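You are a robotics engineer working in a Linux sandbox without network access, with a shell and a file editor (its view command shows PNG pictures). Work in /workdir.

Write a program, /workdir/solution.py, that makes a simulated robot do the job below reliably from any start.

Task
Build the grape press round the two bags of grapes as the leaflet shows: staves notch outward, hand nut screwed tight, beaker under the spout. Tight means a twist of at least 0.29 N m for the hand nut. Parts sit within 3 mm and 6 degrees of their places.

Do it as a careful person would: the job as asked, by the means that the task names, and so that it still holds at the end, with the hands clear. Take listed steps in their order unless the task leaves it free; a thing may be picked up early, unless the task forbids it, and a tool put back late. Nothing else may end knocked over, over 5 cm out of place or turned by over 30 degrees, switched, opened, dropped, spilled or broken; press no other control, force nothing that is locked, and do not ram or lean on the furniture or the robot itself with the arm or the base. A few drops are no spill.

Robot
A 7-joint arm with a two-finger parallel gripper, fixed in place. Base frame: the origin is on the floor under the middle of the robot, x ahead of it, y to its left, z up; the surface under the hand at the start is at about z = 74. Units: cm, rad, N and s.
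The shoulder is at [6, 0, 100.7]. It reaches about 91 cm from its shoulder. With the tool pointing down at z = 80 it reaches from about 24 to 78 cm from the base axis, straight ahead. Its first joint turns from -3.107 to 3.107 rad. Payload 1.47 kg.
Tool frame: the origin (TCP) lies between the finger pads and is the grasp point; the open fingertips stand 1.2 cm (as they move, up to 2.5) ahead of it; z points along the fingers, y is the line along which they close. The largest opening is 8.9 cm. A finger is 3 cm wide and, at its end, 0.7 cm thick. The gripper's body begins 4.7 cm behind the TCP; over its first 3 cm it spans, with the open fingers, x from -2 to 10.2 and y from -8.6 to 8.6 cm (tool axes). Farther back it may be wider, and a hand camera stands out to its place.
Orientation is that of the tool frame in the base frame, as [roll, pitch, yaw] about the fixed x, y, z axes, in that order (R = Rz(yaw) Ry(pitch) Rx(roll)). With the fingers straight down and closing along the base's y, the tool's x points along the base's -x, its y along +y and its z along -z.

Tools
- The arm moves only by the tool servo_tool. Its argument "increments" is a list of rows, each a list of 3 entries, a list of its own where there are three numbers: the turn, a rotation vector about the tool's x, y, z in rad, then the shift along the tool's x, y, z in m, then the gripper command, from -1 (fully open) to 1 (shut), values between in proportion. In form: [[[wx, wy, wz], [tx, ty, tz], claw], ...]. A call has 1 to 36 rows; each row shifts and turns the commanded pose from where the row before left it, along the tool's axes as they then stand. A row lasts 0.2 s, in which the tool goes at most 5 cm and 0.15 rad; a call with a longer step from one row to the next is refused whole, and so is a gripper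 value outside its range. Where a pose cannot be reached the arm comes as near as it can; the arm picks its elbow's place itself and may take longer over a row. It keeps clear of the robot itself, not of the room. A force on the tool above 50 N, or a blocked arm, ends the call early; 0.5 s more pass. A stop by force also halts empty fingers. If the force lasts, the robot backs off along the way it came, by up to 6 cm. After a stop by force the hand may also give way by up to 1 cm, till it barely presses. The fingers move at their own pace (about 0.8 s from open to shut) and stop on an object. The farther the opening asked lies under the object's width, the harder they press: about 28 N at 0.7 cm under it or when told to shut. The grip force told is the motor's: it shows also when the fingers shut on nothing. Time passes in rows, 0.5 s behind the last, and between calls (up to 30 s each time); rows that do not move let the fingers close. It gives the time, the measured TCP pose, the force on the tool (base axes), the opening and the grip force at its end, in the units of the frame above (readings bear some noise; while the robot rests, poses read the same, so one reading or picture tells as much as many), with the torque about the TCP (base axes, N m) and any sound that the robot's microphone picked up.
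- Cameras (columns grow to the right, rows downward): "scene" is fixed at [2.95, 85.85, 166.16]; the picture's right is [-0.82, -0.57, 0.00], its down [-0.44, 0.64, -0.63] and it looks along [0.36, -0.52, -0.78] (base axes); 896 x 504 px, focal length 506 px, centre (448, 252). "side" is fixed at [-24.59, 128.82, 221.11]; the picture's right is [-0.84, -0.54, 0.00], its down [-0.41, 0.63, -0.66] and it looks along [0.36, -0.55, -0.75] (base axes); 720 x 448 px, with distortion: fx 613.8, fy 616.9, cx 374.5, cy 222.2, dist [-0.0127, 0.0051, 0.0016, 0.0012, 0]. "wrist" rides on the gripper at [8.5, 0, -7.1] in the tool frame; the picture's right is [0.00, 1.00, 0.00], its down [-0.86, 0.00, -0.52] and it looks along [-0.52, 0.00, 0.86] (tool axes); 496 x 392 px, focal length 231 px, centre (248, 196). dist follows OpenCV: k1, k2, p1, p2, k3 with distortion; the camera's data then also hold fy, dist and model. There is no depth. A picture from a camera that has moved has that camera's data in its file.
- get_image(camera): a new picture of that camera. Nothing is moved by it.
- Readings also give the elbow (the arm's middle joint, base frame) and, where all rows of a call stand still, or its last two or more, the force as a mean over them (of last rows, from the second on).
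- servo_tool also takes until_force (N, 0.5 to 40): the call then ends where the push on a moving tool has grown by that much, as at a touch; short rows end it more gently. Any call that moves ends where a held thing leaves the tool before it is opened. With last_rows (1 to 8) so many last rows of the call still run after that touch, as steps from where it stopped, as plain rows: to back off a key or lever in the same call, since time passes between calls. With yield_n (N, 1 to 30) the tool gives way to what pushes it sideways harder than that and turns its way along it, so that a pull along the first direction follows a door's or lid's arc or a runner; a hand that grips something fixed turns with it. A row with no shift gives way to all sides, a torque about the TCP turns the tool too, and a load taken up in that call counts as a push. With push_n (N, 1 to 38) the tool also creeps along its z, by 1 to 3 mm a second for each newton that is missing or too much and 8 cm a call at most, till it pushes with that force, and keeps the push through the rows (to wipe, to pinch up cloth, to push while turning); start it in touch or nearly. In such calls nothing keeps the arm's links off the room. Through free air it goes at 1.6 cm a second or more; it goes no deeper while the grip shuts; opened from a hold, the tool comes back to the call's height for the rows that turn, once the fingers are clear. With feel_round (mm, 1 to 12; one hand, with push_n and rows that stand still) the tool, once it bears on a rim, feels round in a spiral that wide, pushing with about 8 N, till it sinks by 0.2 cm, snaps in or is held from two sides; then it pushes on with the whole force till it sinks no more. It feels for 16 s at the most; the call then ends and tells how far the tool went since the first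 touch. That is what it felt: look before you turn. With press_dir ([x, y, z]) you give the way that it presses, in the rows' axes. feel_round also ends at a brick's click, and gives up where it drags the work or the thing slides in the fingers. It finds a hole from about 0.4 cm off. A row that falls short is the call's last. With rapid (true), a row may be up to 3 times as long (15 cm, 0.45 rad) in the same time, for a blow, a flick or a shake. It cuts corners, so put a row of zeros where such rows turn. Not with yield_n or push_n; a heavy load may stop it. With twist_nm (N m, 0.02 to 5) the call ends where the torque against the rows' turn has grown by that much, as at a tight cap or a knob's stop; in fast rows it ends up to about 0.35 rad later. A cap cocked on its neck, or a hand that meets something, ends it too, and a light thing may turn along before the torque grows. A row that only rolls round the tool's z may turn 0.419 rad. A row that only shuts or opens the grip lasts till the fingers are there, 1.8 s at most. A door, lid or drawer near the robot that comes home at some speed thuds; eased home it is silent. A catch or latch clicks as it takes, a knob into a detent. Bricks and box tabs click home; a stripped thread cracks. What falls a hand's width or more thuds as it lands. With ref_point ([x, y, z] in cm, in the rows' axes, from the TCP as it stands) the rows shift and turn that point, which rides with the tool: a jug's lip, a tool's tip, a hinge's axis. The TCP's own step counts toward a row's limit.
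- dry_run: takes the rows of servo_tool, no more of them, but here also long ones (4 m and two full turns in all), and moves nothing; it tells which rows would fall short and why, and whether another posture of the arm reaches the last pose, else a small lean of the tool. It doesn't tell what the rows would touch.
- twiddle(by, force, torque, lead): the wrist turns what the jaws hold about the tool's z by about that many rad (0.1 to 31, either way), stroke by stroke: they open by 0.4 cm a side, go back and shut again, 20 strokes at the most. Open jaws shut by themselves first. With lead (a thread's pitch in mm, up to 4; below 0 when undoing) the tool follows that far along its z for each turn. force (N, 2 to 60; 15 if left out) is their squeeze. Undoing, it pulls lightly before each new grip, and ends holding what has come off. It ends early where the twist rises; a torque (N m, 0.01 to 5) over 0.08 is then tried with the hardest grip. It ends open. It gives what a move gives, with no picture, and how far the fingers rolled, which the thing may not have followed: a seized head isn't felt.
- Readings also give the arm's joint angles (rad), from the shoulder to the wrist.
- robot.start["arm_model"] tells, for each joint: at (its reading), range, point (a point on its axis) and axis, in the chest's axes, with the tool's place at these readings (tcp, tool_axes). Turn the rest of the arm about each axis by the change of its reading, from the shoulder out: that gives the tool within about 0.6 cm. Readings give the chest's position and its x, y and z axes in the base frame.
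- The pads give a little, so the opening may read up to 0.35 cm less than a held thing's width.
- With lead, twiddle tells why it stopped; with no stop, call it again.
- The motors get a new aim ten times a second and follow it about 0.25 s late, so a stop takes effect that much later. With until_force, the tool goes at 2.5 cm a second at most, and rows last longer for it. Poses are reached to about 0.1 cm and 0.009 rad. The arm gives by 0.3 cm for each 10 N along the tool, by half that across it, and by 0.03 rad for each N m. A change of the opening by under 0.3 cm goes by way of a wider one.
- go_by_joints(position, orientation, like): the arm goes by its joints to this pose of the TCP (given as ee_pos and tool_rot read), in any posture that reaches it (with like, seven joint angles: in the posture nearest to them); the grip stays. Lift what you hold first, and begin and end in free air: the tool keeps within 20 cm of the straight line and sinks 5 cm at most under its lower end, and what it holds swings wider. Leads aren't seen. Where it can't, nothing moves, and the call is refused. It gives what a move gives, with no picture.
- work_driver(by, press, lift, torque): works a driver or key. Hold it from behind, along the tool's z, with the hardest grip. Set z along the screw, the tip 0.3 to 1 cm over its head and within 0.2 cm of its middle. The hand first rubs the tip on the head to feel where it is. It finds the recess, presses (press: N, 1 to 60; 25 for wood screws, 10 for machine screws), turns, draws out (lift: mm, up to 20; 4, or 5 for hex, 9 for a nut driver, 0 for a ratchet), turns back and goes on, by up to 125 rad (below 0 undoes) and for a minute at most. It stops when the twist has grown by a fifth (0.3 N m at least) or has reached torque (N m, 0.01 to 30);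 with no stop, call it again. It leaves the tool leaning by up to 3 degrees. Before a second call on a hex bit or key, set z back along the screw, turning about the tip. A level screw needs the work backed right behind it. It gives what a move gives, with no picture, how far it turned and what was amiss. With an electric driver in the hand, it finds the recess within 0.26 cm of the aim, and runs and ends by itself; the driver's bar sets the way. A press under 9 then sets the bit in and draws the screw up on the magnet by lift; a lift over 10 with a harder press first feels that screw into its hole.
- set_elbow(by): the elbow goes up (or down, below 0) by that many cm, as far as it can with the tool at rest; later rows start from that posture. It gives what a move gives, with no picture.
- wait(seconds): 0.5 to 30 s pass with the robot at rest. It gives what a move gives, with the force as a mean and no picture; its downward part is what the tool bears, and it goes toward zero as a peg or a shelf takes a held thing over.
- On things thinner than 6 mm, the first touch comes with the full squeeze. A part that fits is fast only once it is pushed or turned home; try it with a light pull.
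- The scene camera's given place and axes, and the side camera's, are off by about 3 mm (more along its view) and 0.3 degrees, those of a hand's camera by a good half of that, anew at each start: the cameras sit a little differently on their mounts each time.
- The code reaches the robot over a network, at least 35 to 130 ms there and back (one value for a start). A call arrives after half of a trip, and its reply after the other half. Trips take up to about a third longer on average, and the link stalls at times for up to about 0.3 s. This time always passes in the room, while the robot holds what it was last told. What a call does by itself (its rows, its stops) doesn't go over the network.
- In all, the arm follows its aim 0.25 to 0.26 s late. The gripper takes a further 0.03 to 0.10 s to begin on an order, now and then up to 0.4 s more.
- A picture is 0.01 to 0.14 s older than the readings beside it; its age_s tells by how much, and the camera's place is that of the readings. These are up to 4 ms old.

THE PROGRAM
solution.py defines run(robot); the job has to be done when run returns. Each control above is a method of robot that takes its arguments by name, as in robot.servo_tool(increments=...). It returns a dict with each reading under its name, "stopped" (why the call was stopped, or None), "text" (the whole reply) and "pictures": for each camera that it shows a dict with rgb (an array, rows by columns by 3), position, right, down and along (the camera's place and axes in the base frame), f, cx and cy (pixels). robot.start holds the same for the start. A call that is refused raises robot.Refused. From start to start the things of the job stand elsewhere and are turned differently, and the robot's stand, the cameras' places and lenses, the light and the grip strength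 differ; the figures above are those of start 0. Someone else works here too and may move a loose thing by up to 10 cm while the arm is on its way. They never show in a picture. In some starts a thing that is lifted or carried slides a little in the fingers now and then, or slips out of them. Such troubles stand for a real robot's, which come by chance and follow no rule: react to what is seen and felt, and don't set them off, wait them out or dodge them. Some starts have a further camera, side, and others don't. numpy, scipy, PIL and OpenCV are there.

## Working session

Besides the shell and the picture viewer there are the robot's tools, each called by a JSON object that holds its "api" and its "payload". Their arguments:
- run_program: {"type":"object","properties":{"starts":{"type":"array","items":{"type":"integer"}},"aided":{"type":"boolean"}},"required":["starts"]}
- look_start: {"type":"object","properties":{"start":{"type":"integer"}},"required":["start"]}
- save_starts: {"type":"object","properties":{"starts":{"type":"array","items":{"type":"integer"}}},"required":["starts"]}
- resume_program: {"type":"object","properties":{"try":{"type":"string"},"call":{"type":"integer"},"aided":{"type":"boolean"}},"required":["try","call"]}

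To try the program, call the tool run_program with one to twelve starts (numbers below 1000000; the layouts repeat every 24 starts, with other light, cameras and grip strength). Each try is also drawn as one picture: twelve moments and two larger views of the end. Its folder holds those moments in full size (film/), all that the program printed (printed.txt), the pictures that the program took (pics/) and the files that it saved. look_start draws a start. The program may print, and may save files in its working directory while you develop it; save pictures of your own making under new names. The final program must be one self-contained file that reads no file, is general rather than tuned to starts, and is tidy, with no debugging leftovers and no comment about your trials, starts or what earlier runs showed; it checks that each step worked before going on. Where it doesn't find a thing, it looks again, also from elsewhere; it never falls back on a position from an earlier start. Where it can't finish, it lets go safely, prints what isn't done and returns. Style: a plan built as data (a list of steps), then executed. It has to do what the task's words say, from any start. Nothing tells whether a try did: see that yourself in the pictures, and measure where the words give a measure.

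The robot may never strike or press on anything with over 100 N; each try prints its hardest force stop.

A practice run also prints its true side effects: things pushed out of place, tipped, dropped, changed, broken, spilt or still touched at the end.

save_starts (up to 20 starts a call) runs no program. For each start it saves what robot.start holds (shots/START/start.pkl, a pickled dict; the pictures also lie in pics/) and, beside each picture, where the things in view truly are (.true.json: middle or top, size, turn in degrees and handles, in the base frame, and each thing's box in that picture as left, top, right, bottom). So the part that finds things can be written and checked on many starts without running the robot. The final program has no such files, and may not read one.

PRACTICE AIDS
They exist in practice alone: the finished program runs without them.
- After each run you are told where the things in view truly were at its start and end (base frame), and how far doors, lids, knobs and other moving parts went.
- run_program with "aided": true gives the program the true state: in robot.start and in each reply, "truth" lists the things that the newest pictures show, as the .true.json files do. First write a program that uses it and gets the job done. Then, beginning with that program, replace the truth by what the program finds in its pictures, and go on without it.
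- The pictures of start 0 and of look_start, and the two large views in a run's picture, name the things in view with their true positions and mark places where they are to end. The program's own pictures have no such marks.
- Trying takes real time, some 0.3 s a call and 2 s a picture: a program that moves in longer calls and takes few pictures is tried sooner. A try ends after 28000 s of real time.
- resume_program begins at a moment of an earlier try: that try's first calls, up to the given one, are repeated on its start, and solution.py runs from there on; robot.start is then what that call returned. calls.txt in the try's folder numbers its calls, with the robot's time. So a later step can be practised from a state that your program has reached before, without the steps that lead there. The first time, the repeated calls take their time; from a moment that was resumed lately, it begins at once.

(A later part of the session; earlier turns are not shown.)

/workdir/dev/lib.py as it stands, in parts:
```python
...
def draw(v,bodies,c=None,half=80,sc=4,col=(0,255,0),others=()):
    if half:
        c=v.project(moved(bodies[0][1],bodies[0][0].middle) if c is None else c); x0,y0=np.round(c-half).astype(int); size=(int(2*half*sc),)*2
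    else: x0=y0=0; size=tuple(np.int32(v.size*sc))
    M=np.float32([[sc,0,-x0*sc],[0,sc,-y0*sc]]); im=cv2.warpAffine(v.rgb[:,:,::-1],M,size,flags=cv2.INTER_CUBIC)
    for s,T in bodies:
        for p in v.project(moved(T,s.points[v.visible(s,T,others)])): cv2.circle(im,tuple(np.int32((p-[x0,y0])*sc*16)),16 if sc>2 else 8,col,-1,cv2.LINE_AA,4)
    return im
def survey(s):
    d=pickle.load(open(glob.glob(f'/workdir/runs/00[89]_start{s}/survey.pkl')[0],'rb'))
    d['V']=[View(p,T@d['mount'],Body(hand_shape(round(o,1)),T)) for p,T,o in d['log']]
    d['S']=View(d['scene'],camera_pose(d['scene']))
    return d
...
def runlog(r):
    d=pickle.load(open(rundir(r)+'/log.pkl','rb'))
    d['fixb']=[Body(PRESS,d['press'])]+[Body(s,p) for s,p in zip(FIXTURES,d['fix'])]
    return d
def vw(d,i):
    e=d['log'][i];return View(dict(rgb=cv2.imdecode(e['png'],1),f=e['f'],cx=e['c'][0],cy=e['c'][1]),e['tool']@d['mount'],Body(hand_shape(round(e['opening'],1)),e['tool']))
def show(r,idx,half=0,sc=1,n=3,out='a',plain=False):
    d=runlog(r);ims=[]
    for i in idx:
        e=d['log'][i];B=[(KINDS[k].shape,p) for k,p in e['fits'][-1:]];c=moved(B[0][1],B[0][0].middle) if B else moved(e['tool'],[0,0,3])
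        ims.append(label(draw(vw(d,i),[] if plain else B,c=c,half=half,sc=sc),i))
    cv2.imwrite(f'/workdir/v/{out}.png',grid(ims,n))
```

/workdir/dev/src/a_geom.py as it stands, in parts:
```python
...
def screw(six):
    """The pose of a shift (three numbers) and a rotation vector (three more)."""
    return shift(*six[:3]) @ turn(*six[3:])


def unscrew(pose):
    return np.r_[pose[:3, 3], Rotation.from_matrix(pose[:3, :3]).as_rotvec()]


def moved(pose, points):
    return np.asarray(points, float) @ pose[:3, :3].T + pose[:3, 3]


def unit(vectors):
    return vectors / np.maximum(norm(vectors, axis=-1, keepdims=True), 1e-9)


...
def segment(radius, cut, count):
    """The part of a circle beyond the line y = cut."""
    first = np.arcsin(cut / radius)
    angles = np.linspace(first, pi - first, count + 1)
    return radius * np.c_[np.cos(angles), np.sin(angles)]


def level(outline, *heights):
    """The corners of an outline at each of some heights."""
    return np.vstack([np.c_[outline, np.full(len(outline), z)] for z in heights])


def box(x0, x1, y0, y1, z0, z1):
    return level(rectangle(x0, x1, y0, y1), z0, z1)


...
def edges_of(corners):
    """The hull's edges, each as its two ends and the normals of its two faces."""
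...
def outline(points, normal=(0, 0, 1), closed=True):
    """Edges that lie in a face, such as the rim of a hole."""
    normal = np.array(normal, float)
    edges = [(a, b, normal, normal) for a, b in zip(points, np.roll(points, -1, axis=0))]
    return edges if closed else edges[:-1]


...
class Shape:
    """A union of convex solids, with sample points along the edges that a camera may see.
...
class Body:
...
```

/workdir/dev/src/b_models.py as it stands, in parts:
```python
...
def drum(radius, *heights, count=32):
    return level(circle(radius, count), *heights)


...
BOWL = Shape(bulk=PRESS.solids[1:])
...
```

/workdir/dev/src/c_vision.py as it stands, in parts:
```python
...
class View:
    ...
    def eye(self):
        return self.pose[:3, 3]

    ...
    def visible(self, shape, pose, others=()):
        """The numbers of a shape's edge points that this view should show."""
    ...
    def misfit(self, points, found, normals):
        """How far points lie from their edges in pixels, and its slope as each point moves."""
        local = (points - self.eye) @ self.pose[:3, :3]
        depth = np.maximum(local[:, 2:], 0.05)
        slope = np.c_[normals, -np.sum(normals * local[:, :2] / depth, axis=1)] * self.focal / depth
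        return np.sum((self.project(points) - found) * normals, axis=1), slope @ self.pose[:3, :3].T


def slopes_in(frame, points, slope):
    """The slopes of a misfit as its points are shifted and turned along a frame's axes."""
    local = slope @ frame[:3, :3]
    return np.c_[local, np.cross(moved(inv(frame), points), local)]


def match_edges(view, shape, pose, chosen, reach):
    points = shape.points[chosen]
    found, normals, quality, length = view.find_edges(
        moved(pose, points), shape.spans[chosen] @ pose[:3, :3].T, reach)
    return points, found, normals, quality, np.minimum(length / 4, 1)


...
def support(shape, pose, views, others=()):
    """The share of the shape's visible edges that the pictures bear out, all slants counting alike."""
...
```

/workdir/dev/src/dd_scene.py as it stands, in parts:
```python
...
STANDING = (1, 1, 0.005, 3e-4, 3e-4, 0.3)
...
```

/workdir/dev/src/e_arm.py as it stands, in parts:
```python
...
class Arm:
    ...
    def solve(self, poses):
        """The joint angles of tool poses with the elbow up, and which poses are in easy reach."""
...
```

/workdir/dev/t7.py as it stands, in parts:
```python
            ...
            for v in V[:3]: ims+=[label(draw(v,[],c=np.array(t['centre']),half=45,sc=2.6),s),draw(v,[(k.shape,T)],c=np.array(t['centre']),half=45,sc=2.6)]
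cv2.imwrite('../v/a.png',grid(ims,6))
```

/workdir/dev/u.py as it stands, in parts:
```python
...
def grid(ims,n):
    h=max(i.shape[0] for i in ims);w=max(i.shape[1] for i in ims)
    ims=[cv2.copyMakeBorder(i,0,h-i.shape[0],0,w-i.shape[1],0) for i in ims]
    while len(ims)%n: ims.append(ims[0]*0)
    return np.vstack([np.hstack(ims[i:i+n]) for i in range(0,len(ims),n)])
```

{"api": "run_program", "payload": {"starts": [39], "aided": true}}

```text
start 39: the program ran to its end; ended at 243 s after 141 calls; force stops 0; side effects: none; picture: runs/012_start39/film.png
truly, at the start (base frame, cm): juice beaker middle [27.8, -24.0, 76.3], turned -54.0 degrees; bag of grapes middle [58.7, -40.1, 76.9], turned -122.0 degrees; half round plate middle [36.0, -47.3, 76.4], turned -135.0 degrees; press block middle [41.9, -14.8, 75.1], turned -11.0 degrees; bag of grapes middle [38.0, -54.5, 78.0], turned 62.0 degrees; half round plate middle [22.1, -50.5, 76.4], turned 42.0 degrees; press block middle [13.3, -58.0, 75.1], turned 73.0 degrees; basket stave middle [68.7, 6.8, 79.7], turned -138.0 degrees; basket stave middle [64.1, 2.6, 79.7], turned -138.0 degrees; basket stave middle [59.4, -1.5, 79.7], turned -138.0 degrees; basket stave middle [54.8, -5.6, 79.7], turned -138.0 degrees; basket stave middle [72.8, 2.2, 79.7], turned -138.0 degrees; basket stave middle [68.2, -2.0, 79.7], turned -138.0 degrees; basket stave middle [63.6, -6.1, 79.7], turned -138.0 degrees; basket stave middle [59.0, -10.2, 79.7], turned -138.0 degrees; basket hoop middle [79.8, -8.8, 75.9], turned 23.0 degrees
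truly, at the end (base frame, cm): juice beaker middle [44.2, -35.5, 77.5], turned -136.0 degrees; bag of grapes middle [50.7, -25.4, 84.1], turned 47.0 degrees; half round plate middle [36.0, -47.3, 76.4], turned -135.0 degrees; press block middle [41.9, -14.8, 75.1], turned -11.0 degrees; bag of grapes middle [54.4, -29.4, 84.1], turned -137.0 degrees; half round plate middle [22.1, -50.5, 76.4], turned 42.0 degrees; press block middle [13.3, -58.0, 75.1], turned 73.0 degrees; basket stave middle [68.7, 6.8, 79.7], turned -138.0 degrees; basket stave middle [64.1, 2.6, 79.7], turned -138.0 degrees; basket stave middle [59.4, -1.5, 79.7], turned -138.0 degrees; basket stave middle [54.8, -5.6, 79.7], turned -139.0 degrees; basket stave middle [72.8, 2.2, 79.7], turned -138.0 degrees; basket stave middle [68.2, -2.0, 79.7], turned -138.0 degrees; basket stave middle [63.6, -6.1, 79.7], turned -138.0 degrees; basket stave middle [59.0, -10.2, 79.7], turned -138.0 degrees; basket hoop middle [79.8, -8.8, 75.9], turned 23.0 degrees
```

```bash
cd /workdir && tail -n +36 runs/012_start39/printed.txt | grep -v -e go_by | cut -c1-200
```

```text
  #25 PIC 11
  #27 PIC 12
    settle beaker: [15.10 -19.89 -0.00] u-0,-0 y122.0 trust 0.83 moved [0.01 0.01] each [0.8  0.84]
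  #28 servo3  t59 T[15.72 -19.95 14.32] u-2,2v y-2.8 F[ 0.5 -0.3 -0.6] o6.79  
  #31 PIC 13
    settle beaker: [15.11 -19.90 -0.00] u-0,0 y90.8 trust 0.82 moved [0.01 0.02] each [0.8  0.83 0.79]
  #32 servo9 u6 t65 T[15.06 -19.92 3.70] u-3,-2v y90.8 F[-0.1 -0.4 -0.9] o6.79  
  #33 servo3  t67 T[15.07 -19.93 3.72] u-3,-2v y90.9 F[ 1.  -0.1 -0.2] o5.12  
  #34 servo6 u12 t68 L[15.19 -19.83 3.04] u-0,-2 y90.7 F[ 0.1 -0.3 -0.4] o5.12  
  #35 PIC 14
    held: change [-0.138, -0.049, 0.039, -0.003, -0.024, -0.001] [0.82 0.82] [15.15 -20.02 3.00] u-4,22 y90.8
  #38 PIC 15
    held: change [0.006, -0.006, 0.005, -0.001, 0.001, 0.0] [0.89 0.89] [13.95 0.02 9.07] u-3,-0 y15.0
  #39 servo15 u6 t76 L[13.88 0.08 1.88] u-4,0 y15.1 F[-0.4 -1.1 -1. ] o5.12  
  #40 servo6 u6 t78 L[11.46 0.04 1.90] u-5,0 y15.1 F[-0.6 -0.9 -0.9] o5.12  
  #41 PIC 16
    held: change [0.003, -0.0, -0.016, -0.001, -0.003, 0.0] [0.85 0.85] [11.46 0.04 1.92] u-3,2 y15.1
  #42 servo1  t78 L[11.44 0.03 1.80] u-2,2 y15.1 F[-0.2  0.1 -0.6] o5.12  
  #43 servo10 u4 t80 L[11.37 -0.00 1.23] u-2,2 y15.1 F[ 0.4  0.2 -0.6] o5.12 STOP stopped in row 6: touch {'stopped in row 6': "the force on the tool changed by as much as was asked; the commanded pos
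  #44 PIC 17
    held: change [-0.032, 0.002, 0.028, 0.002, -0.001, 0.0] [0.82 0.82] [11.33 -0.01 1.20] u0,-0 y15.1
  #45 servo3  t82 L[46.73 46.84 -68.88] u22,13v y135.1 F[ 0.  -0.6 -0.3] o5.54  
  #46 servo2 u6 t83 T[11.48 0.14 5.70] u22,13v y15.2 F[ 0.2  0.1 -1.1] o5.54  
  #47 servo6 u6 t84 T[14.09 0.10 5.70] u22,13v y15.1 F[ 0.2 -0.2  0.4] o5.54  
  #48 servo15 u6 t88 T[14.05 -0.01 12.95] u21,15v y15.2 F[ 0.5 -0.8  0.8] o5.54  
  #50 PIC 18
  #52 PIC 19
    settle beaker: [11.12 0.00 1.08] u91,-28 y13.0 trust 0.72 moved [0.24 0.1 ] each [0.64 0.78]
== bag 1 (call 52, cpu 24)
  #54 PIC 20
  #56 PIC 21
    settle bag: [29.45 8.93 1.10] u-0,-0 y-163.1 trust 0.85 moved [0.08 0.  ] each [0.89 0.79]
  #57 servo3  t106 T[30.06 8.74 16.03] u-1,2v y-14.6 F[-1.  -0.5  0.3] o5.32  
  #60 PIC 22
    settle bag: [29.46 8.94 1.10] u-0,-0 y-163.1 trust 0.83 moved [0.02 0.  ] each [0.85 0.79 0.79]
  #61 servo10 u6 t111 T[26.81 8.14 6.05] u245,72v y16.6 F[-0.4 -0.1  0.2] o5.32  
  #62 servo3  t113 T[26.78 8.16 6.05] u245,72v y16.7 F[-0.1 -0.2  0.7] o3.68  
  #63 servo6 u12 t115 L[29.50 9.04 4.16] u1,0 y-163.1 F[-0.2  0.1 -1.7] o3.68  
  #64 PIC 23
    held: change [0.073, 0.019, 0.033, 0.008, 0.021, 0.003] [0.75 0.75] [29.64 9.09 4.19] u-17,-13 y-163.2
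  #67 PIC 24
    held: change [0.023, 0.007, -0.004, 0.004, 0.002, -0.002] [0.8 0.8] [-0.09 4.11 13.19] u3,2 y0.1
  #68 servo6 u6 t122 L[0.00 2.61 11.19] u3,2 y0.1 F[ 0.3 -0.1 -1.7] o3.68  
  #69 servo3 u6 t123 L[0.00 2.64 9.65] u3,2 y0.1 F[-0.3  0.  -0.3] o3.68  
  #70 PIC 25
    held: change [0.01, 0.009, -0.006, 0.005, 0.003, -0.001] [0.82 0.82] [-0.01 2.63 9.67] u6,7 y0.2
  #71 servo1  t124 L[-0.00 2.68 9.53] u-3,1 y0.3 F[ 1.  -0.6 -1.7] o3.68  
  #72 servo21 u4 t128 L[-0.07 2.60 7.42] u-3,3 y0.3 F[-0.1  0.3 -2. ] o3.68 STOP stopped in row 16: touch {'stopped in row 16': "the force on the tool changed by as much as was asked; the commanded po
  #73 PIC 26
    held: change [-0.002, -0.002, 0.031, 0.001, 0.0, -0.001] [0.83 0.83] [-0.07 2.60 7.39] u-3,3 y0.3
  #74 servo3  t129 L[-68.78 -25.20 -54.99] u-231,17v y-46.2 F[-0.6  0.3  0.9] o4.09  
  #75 servo5 u6 t131 T[2.73 2.52 14.98] u-227,17v y-180.0 F[0.7 0.3 0.3] o4.09  
  #76 servo4 u6 t132 T[2.72 2.53 16.38] u-227,17v y-180.0 F[0.3 0.3 0.3] o4.09  
  #77 servo6 u6 t134 T[2.77 4.11 18.35] u-227,17v y-180.0 F[ 0.3 -0.6 -0.7] o4.09  
  #81 PIC 27
  #85 PIC 28
    settle bag: [0.04 2.68 7.10] u1,14 y-0.2 trust 0.79 moved [0.32 0.01] each [0.77 0.77]
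== bag 2 (call 85, cpu 31)
  #87 PIC 29
  #89 PIC 30
    settle bag: [4.64 13.38 -0.00] u-0,-0 y12.6 trust 0.71 moved [0.06 0.01] each [0.68 0.72]
  #90 servo3  t162 T[5.18 13.37 14.88] u0,-1v y7.7 F[-0.2 -0.2 -0.4] o5.4  
  #93 PIC 31
    settle bag: [4.62 13.39 -0.00] u-0,-0 y12.7 trust 0.70 moved [0.02 0.  ] each [0.7  0.72 0.64]
  #94 servo10 u6 t167 T[7.26 13.97 4.96] u-253,-56v y12.6 F[ 0.  -0.5 -0.4] o5.4  
  #95 servo3  t168 T[7.29 13.96 4.99] u-253,-56v y12.7 F[ 0.4  0.5 -0.1] o3.71  
  #96 servo6 u12 t170 L[4.69 13.32 2.96] u-0,-0 y12.7 F[ 0.1  0.4 -2. ] o3.71  
  #97 PIC 32
    held: change [-0.295, -0.044, 0.492, 0.026, -0.055, 0.004] [0.66 0.8 ] [4.07 13.34 2.69] u59,-11 y12.1
  #101 PIC 33
    held: change [0.019, 0.03, -0.075, -0.007, 0.018, 0.013] [0.7 0.7] [-0.09 -4.05 13.30] u17,-8 y179.5
  #102 servo6 u6 t179 L[0.04 -2.70 11.16] u0,-1 y-180.0 F[ 0.1 -0.6 -1.8] o3.74  
  #103 servo4 u6 t180 L[-0.04 -2.75 9.71] u0,-1 y-180.0 F[-0.1  0.  -1.2] o3.74  
  #104 PIC 34
    held: change [0.006, 0.007, -0.01, -0.002, 0.001, -0.001] [0.71 0.71] [-0.05 -2.73 9.72] u1,-2 y-179.9
  #105 servo1  t181 L[-0.06 -2.72 9.49] u1,-2 y-179.9 F[ 0.2  0.4 -0.9] o3.74  
  #106 servo21 u4 t184 L[0.14 -2.64 8.49] u-1,-3 y-179.9 F[-0.6 -1.9 -1.3] o3.68 STOP stopped in row 10: touch {'stopped in row 10': "the force on the tool changed by as much as was asked; the command
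  #107 servo3  t185 L[-0.04 -2.64 9.53] u3,-2 y-179.9 F[ 0.2 -0.2 -1.8] o3.68  
  #108 servo21 u4 t187 L[0.08 -2.65 8.58] u-1,-2 y180.0 F[-1.2 -1.  -0.2] o3.68 STOP stopped in row 9: touch {'stopped in row 9': "the force on the tool changed by as much as was asked; the commanded 
  #109 servo2  t188 L[-0.03 -2.76 9.54] u3,-3 y-179.9 F[-0.7 -0.2 -1.3] o3.68  
  #110 servo21 u4 t191 L[0.13 -2.68 8.52] u-1,-3 y-179.9 F[-0.7 -1.5 -0.7] o3.68 STOP stopped in row 9: touch {'stopped in row 9': "the force on the tool changed by as much as was asked; the commanded
  #111 servo3  t192 L[0.13 -2.72 9.52] u3,-3 y-179.9 F[-0.5 -0.8 -1. ] o3.68  
  #112 servo21 u4 t195 L[0.28 -2.65 8.33] u-1,-5 y-180.0 F[-0.1 -2.1 -1.4] o3.68 STOP stopped in row 11: touch {'stopped in row 11': "the force on the tool changed by as much as was asked; the command
  #113 servo3  t196 L[0.08 -2.57 9.64] u3,-1 y-179.9 F[-0.6  0.8 -1.7] o3.68  
  #114 servo21 u4 t198 L[0.23 -2.56 8.38] u1,-1 y-179.9 F[ 1.   0.5 -1.6] o3.68 STOP stopped in row 10: touch {'stopped in row 10': "the force on the tool changed by as much as was asked; the commande
  #115 servo3  t200 L[-0.01 -2.56 9.57] u3,-3 y-179.9 F[-0.4 -0.2 -1. ] o3.68  
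  #116 servo21 u4 t202 L[0.06 -2.58 8.61] u1,-1 y-179.9 F[ 0.2  1.8 -0.8] o3.68 STOP stopped in row 7: touch {'stopped in row 7': "the force on the tool changed by as much as was asked; the commanded 
  #117 servo2  t202 L[-0.03 -2.65 9.57] u1,-1 y-179.9 F[ 0.4  0.5 -2.3] o3.68  
  #118 servo21 u4 t205 L[0.15 -2.63 8.46] u-1,-1 y180.0 F[-0.8 -1.4 -0.7] o3.68 STOP stopped in row 11: touch {'stopped in row 11': "the force on the tool changed by as much as was asked; the commande
  #119 servo3  t206 L[0.05 -2.74 9.53] u2,-3 y-179.9 F[-0.6 -0.7 -1. ] o3.68  
  #120 servo21 u4 t209 L[0.20 -2.66 8.45] u-1,-3 y-179.9 F[ 0.  -3.2 -1. ] o3.68 STOP stopped in row 10: touch {'stopped in row 10': "the force on the tool changed by as much as was asked; the command
  #121 servo3  t210 L[0.23 -2.80 9.46] u2,-2 y180.0 F[ 0.7  0.1 -1.7] o3.68  
  #122 servo21 u4 t214 L[0.34 -2.69 7.04] u-3,-3 y179.9 F[-0.1 -0.4  0.7] o3.68 STOP stopped in row 19: touch {'stopped in row 19': "the force on the tool changed by as much as was asked; the commande
  #123 PIC 35
    held: change [0.104, 0.0, -0.029, 0.005, -0.009, -0.012] [0.7 0.7] [0.26 -2.69 7.07] u-12,4 y-179.5
  #124 servo3  t216 L[-32.96 -27.52 -78.41] u215,24v y134.8 F[0.6 0.2 0.1] o4.02  
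  #125 servo5 u6 t218 T[-2.74 -2.59 14.82] u227,19v y-179.2 F[ 0.3  0.2 -0.8] o4.02  
  #126 servo4 u6 t219 T[-2.74 -2.79 16.41] u227,19v y-179.2 F[0.1 0.3 0. ] o4.02  
  #127 servo5 u6 t221 T[-2.73 -4.24 18.40] u227,19v y-179.1 F[0.9 0.7 0.3] o4.02  
  #129 PIC 36
  #131 PIC 37
    settle bag: [-0.02 -2.73 7.24] u9,9 y-177.7 trust 0.86 moved [0.33 0.04] each [0.86 0.82]
== stave 1 (call 131, cpu 37)
  #133 PIC 38
  #135 PIC 39
    settle stave: [-17.00 -13.75 1.09] u-0,-0 y-3.2 trust 0.58 moved [0.02 0.  ] each [0.68 0.46]
  #136 servo3  t234 T[-16.51 -13.39 17.70] u4,1v y38.7 F[-0.4  0.2 -0.7] o2.2  
  #138 PIC 40
    settle stave: [-17.00 -13.75 1.09] u-0,-0 y-3.4 trust 0.56 moved [0.01 0.  ] each [0.68 0.46 0.51]
  #139 servo9 u6 t240 T[-17.02 -13.63 11.02] u2,-1v y176.3 F[0.4 0.7 0.2] o2.2  
  #140 servo3  t241 T[-17.02 -13.63 11.02] u2,-1v y176.3 F[-0.8  0.   1.1] o0.61  
  #141 servo7 u12 t243 L[-17.07 -13.72 3.97] u2,-0 y-3.4 F[-0.4  0.9  0.4] o0.0 STOP stopped in row 7: the held thing left the tool {'stopped in row 7': 'the held thing left the tool; the commanded po
  !! Trouble stopped in row 7: the held thing left the tool; the commanded pose is now the measured one
Traceback (most recent call last):
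  File "solution.py", line 1435, in run
    try: _run(robot)
         ~~~~^^^^^^^
  File "solution.py", line 1379, in run
    worker.do(step)
    ~~~~~~~~~^^^^^^
  File "solution.py", line 1395, in g
    r=f(self,*a,**k)
  File "solution.py", line 1371, in do
    self.pick(part, *start.hold(grip), start.widths[grip], views)
    ~~~~~~~~~^^^^^^^^^^^^^^^^^^^^^^^^^^^^^^^^^^^^^^^^^^^^^^^^^^^^
  File "solution.py", line 1310, in pick
    self.creep(shift(z=3) @ arm.aim, 12)
    ~~~~~~~~~~^^^^^^^^^^^^^^^^^^^^^^^^^^
  File "solution.py", line 1290, in creep
    raise Trouble(stopped)
<run_path>.Trouble: stopped in row 7: the held thing left the tool; the commanded pose is now the measured one

cpu 38                                                                                                                                                                                                  
```

```bash
cd /workdir/dev && python -c "
from lib import *
show(39,[17,18,19,24,26,32,34,35,37,38,39,40],half=95,sc=2,n=4)
"; sed -n 1,60p meas.py
```

```text
from u import *
exec(open('src/a_geom.py').read()); exec(open('src/c_vision.py').read())
from scipy.spatial import cKDTree
P5=pickle.load(open('/workdir/runs/005_start0/pics.pkl','rb'));P6=pickle.load(open('/workdir/runs/006_start0/pics.pkl','rb'))
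def draw(v,bodies,c=None,half=80,sc=4,col=(0,255,0)):
    c=v.project(bodies[0][1][:3,3] if c is None else c); x0,y0=np.round(c-half).astype(int)
    M=np.float32([[sc,0,-x0*sc],[0,sc,-y0*sc]]); im=cv2.warpAffine(v.rgb[:,:,::-1],M,(int(2*half*sc),)*2,flags=cv2.INTER_CUBIC)
    for s,T in bodies:
        for p in v.project(moved(T,s.points[v.visible(s,T)])): cv2.circle(im,tuple(np.int32((p-[x0,y0])*sc*16)),16,col,-1,cv2.LINE_AA,4)
    return im
def pfit(make,par,T,views,free,reaches=(3,3,2,2,1.5,1.5,1,1),leeway=(1,1,1,.001,.001,.3),cal=False):
    par=dict(par);D=np.eye(4)
    for reach in reaches:
        s=make(**par);dP=[]
        for k in free:
            s2=make(**{**par,k:par[k]+0.003})
            f=lambda s:np.c_[s.points,np.abs(unit(s.spans))*2]
            dP.append(s2.points[cKDTree(f(s2)).query(f(s))[1]]-s.points); t=unit(s.spans); dP[-1]-=t*(dP[-1]*t).sum(1)[:,None]; dP[-1][norm(dP[-1],axis=1)>.03]=0; dP[-1]/=0.003
        n=12+len(free);H=np.diag(np.r_[1/np.square(leeway),[25]*3+[1e5]*3 if cal else [1e12]*6,[30]*len(free)]);g=np.zeros(n);E=[]
        g[6:12]=H[6:12,6:12]@unscrew(D)
        for v in views:
            c=v.visible(s,T)
            if not len(c):continue
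            pts,found,nr,q,sh=match_edges(v,s,T,c,reach);W=moved(T,pts);e,sl=v.misfit(W,found,nr)
            J=np.c_[slopes_in(T,W,sl),-slopes_in(v.pose,W,sl),np.array([((d[c]@T[:3,:3].T)*sl).sum(1) for d in dP]).reshape(len(free),len(e)).T]
            w=q*sh/(1+(e/(.5*reach))**2);H+=J.T@(J*w[:,None]);g+=J.T@(w*e);E.append(np.sqrt((w*e*e).sum()/w.sum()))
        d=-np.linalg.solve(H,g);T=T@screw(d[:6]);D=D@screw(d[6:12])
        for v in views:v.pose=v.pose@screw(d[6:12])
        for k,x in zip(free,d[12:]):par[k]+=x
    print({k:round(float(v),3) for k,v in par.items()},unscrew(T),'rms',np.array(E),'sup %.2f'%support(make(**par),T,views),unscrew(D) if cal else '')
    return par,T,D
```

View /workdir/v/a.png

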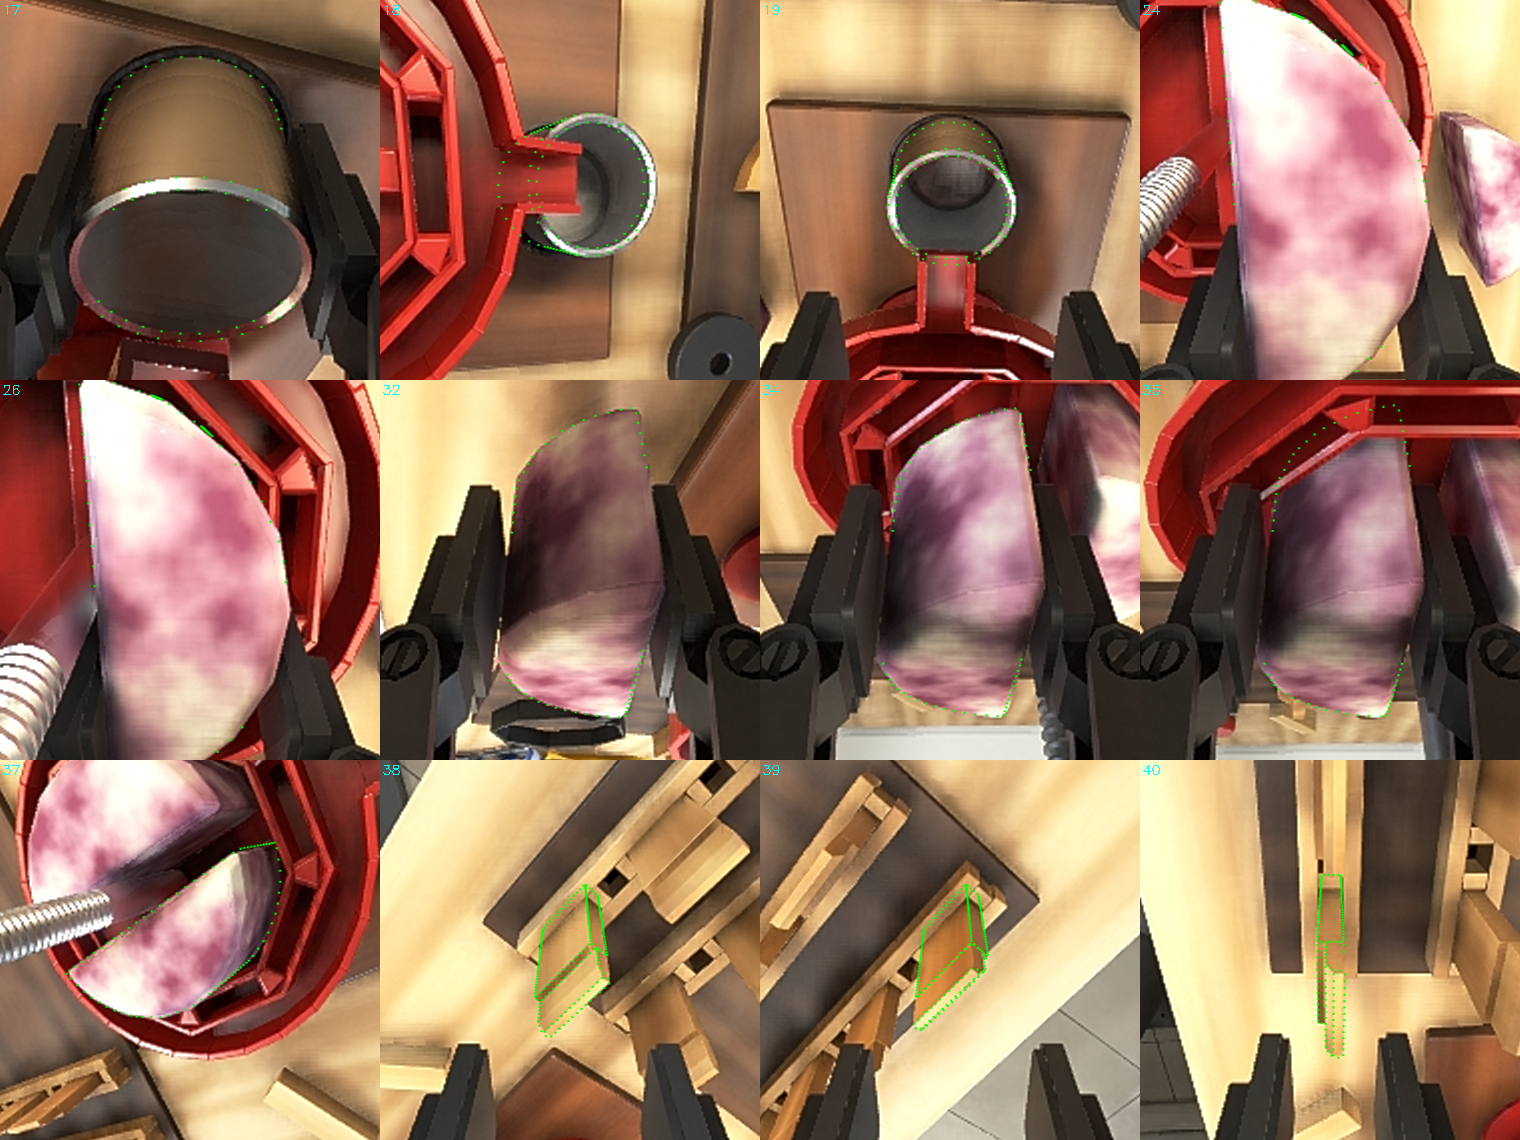

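```bash
cd /workdir/dev && cat >> lib.py <<'E'
from scipy.spatial import cKDTree
def mfit(make,par,sets,free=None,reaches=(3,2,2,1.5,1.5,1,1)):
    """sets: list of [pose,views,others,leeway]; shared params"""
    par=dict(par);free=free or list(par);m=len(free)
    for reach in reaches:
        s=make(**par);dP=[];f=lambda s:np.c_[s.points,np.abs(unit(s.spans))*2]
        for k in free:
            s2=make(**{**par,k:par[k]+0.003});d=s2.points[cKDTree(f(s2)).query(f(s))[1]]-s.points;t=unit(s.spans);d-=t*(d*t).sum(1)[:,None];d[norm(d,axis=1)>.03]=0;dP.append(d/.003)
        HH=np.eye(m)*30;gg=np.zeros(m);keep=[];E=[0,0]
        for S in sets:
            T,views,others,lee=S;H=np.diag(np.r_[1/np.square(lee),np.zeros(m)]);g=np.zeros(6+m)
            for v in views:
                c=v.visible(s,T,others)
                if not len(c):continue
                pts,found,nr,q,sh=match_edges(v,s,T,c,reach);Wp=moved(T,pts);e,sl=v.misfit(Wp,found,nr)
                J=np.c_[slopes_in(T,Wp,sl),np.array([((d[c]@T[:3,:3].T)*sl).sum(1) for d in dP]).T]
                w=q*sh/(1+(e/(.5*reach))**2);H+=J.T@(J*w[:,None]);g+=J.T@(w*e);E[0]+=(w*e*e).sum();E[1]+=w.sum()
            K=H[6:,:6]@inv(H[:6,:6]);HH+=H[6:,6:]-K@H[:6,6:];gg+=g[6:]-K@g[:6];keep.append((H,g))
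        d=-np.linalg.solve(HH,gg)
        for S,(H,g) in zip(sets,keep): S[0]=S[0]@screw(-np.linalg.solve(H[:6,:6],g[:6]+H[:6,6:]@d))
        for k,x in zip(free,d):par[k]+=x
    s=make(**par);print({k:round(float(v),3) for k,v in par.items()},'rms %.2f'%np.sqrt(E[0]/E[1]),'sup %.2f'%np.mean([support(s,S[0],S[1],S[2]) for S in sets]))
    return par
E
cat > t10.py <<'E'
from lib import *
FIX=[1e-4]*6
sets=[];bags=[];beak=[]
for s in (25,28,32,38,39,44):
    d=survey(s);sets.append([d['press'],d['V'][:5]+d['V'][7:8],[Body(BOWL,d['press'])],FIX])
def ring(cx,ri,ro,z):
    return Shape(lines=outline(drum(ri,z)+[cx,0,0])+edges_of(drum(ro,1.1,z)+[cx,0,0]),bulk=[box(0,1,0,1,0,.1)],rounded=True)
def ring2(cx,ro,z): return Shape([drum(ro,1.1,z)+[cx,0,0]],rounded=True)
mfit(ring2,dict(cx=11.38,ro=3,z=1.45),sets)
d=runlog('010');v=vw(d,12);T=d['press']
cv2.imwrite('../v/a.png',grid([draw(v,[(ring(11.4,2.7,3,1.4),T)],c=moved(T,[11.4,0,1.3]),half=45,sc=5),draw(v,[],c=moved(T,[11.4,0,1.3]),half=45,sc=5),draw(vw(d,11),[],c=moved(T,[11.4,0,1.3]),half=45,sc=5)],3))
d=runlog('012');L=d['log']
def st(idx,lee=STANDING): return [L[idx[-1]]['fits'][-1][1],[vw(d,i) for i in idx],d['fixb'],lee]
def beaker(r0,r1,ri,h): return Shape([np.vstack([drum(r0,0),drum(r1,h)])],outline(drum(ri,h)))
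FREE=(1,1,1,.3,.3,.3)
S=[st([11,12,13]),st([18,19],FREE)];mfit(beaker,dict(r0=2.6,r1=2.6,ri=2.3,h=4.6),S);print(inv(d['press'])@S[1][0])
def bag(r,cut,h,ch,sx,sy,oy):
    plan=segment(r,cut,10)-[0,2.65];return Shape([np.vstack([level(plan*sx+[0,oy],0,h),level(plan,ch,h-ch)])],rounded=True)
S=[st([20,21,22]),st([29,30,31]),st([27,28],FREE),st([36,37],FREE)]
mfit(bag,dict(r=4.5,cut=.74,h=5.8,ch=.42,sx=.925,sy=1,oy=0),S,['r','cut','h','ch','sx','oy']);print([unscrew(inv(d['press'])@s[0]) for s in S[2:]])
E
python t10.py
```

```text
{'cx': 11.278, 'ro': 2.936, 'z': 1.568} rms 0.31 sup 0.76
{'r0': 2.524, 'r1': 2.613, 'ri': 2.317, 'h': 4.563} rms 0.30 sup 0.84
[[ 0.986 -0.166  0.027 11.486]
 [ 0.166  0.986 -0.009 -0.089]
 [-0.025  0.014  1.     1.192]
 [ 0.     0.     0.     1.   ]]
{'r': 4.476, 'cut': 0.67, 'h': 5.78, 'ch': 0.429, 'sx': 0.898, 'sy': 1.0, 'oy': -0.04} rms 0.33 sup 0.82
[array([ 0.055,  2.754,  7.228, -0.004, -0.004,  0.001]), array([-0.004, -2.761,  7.274, -0.002, -0.002, -3.103])]
```

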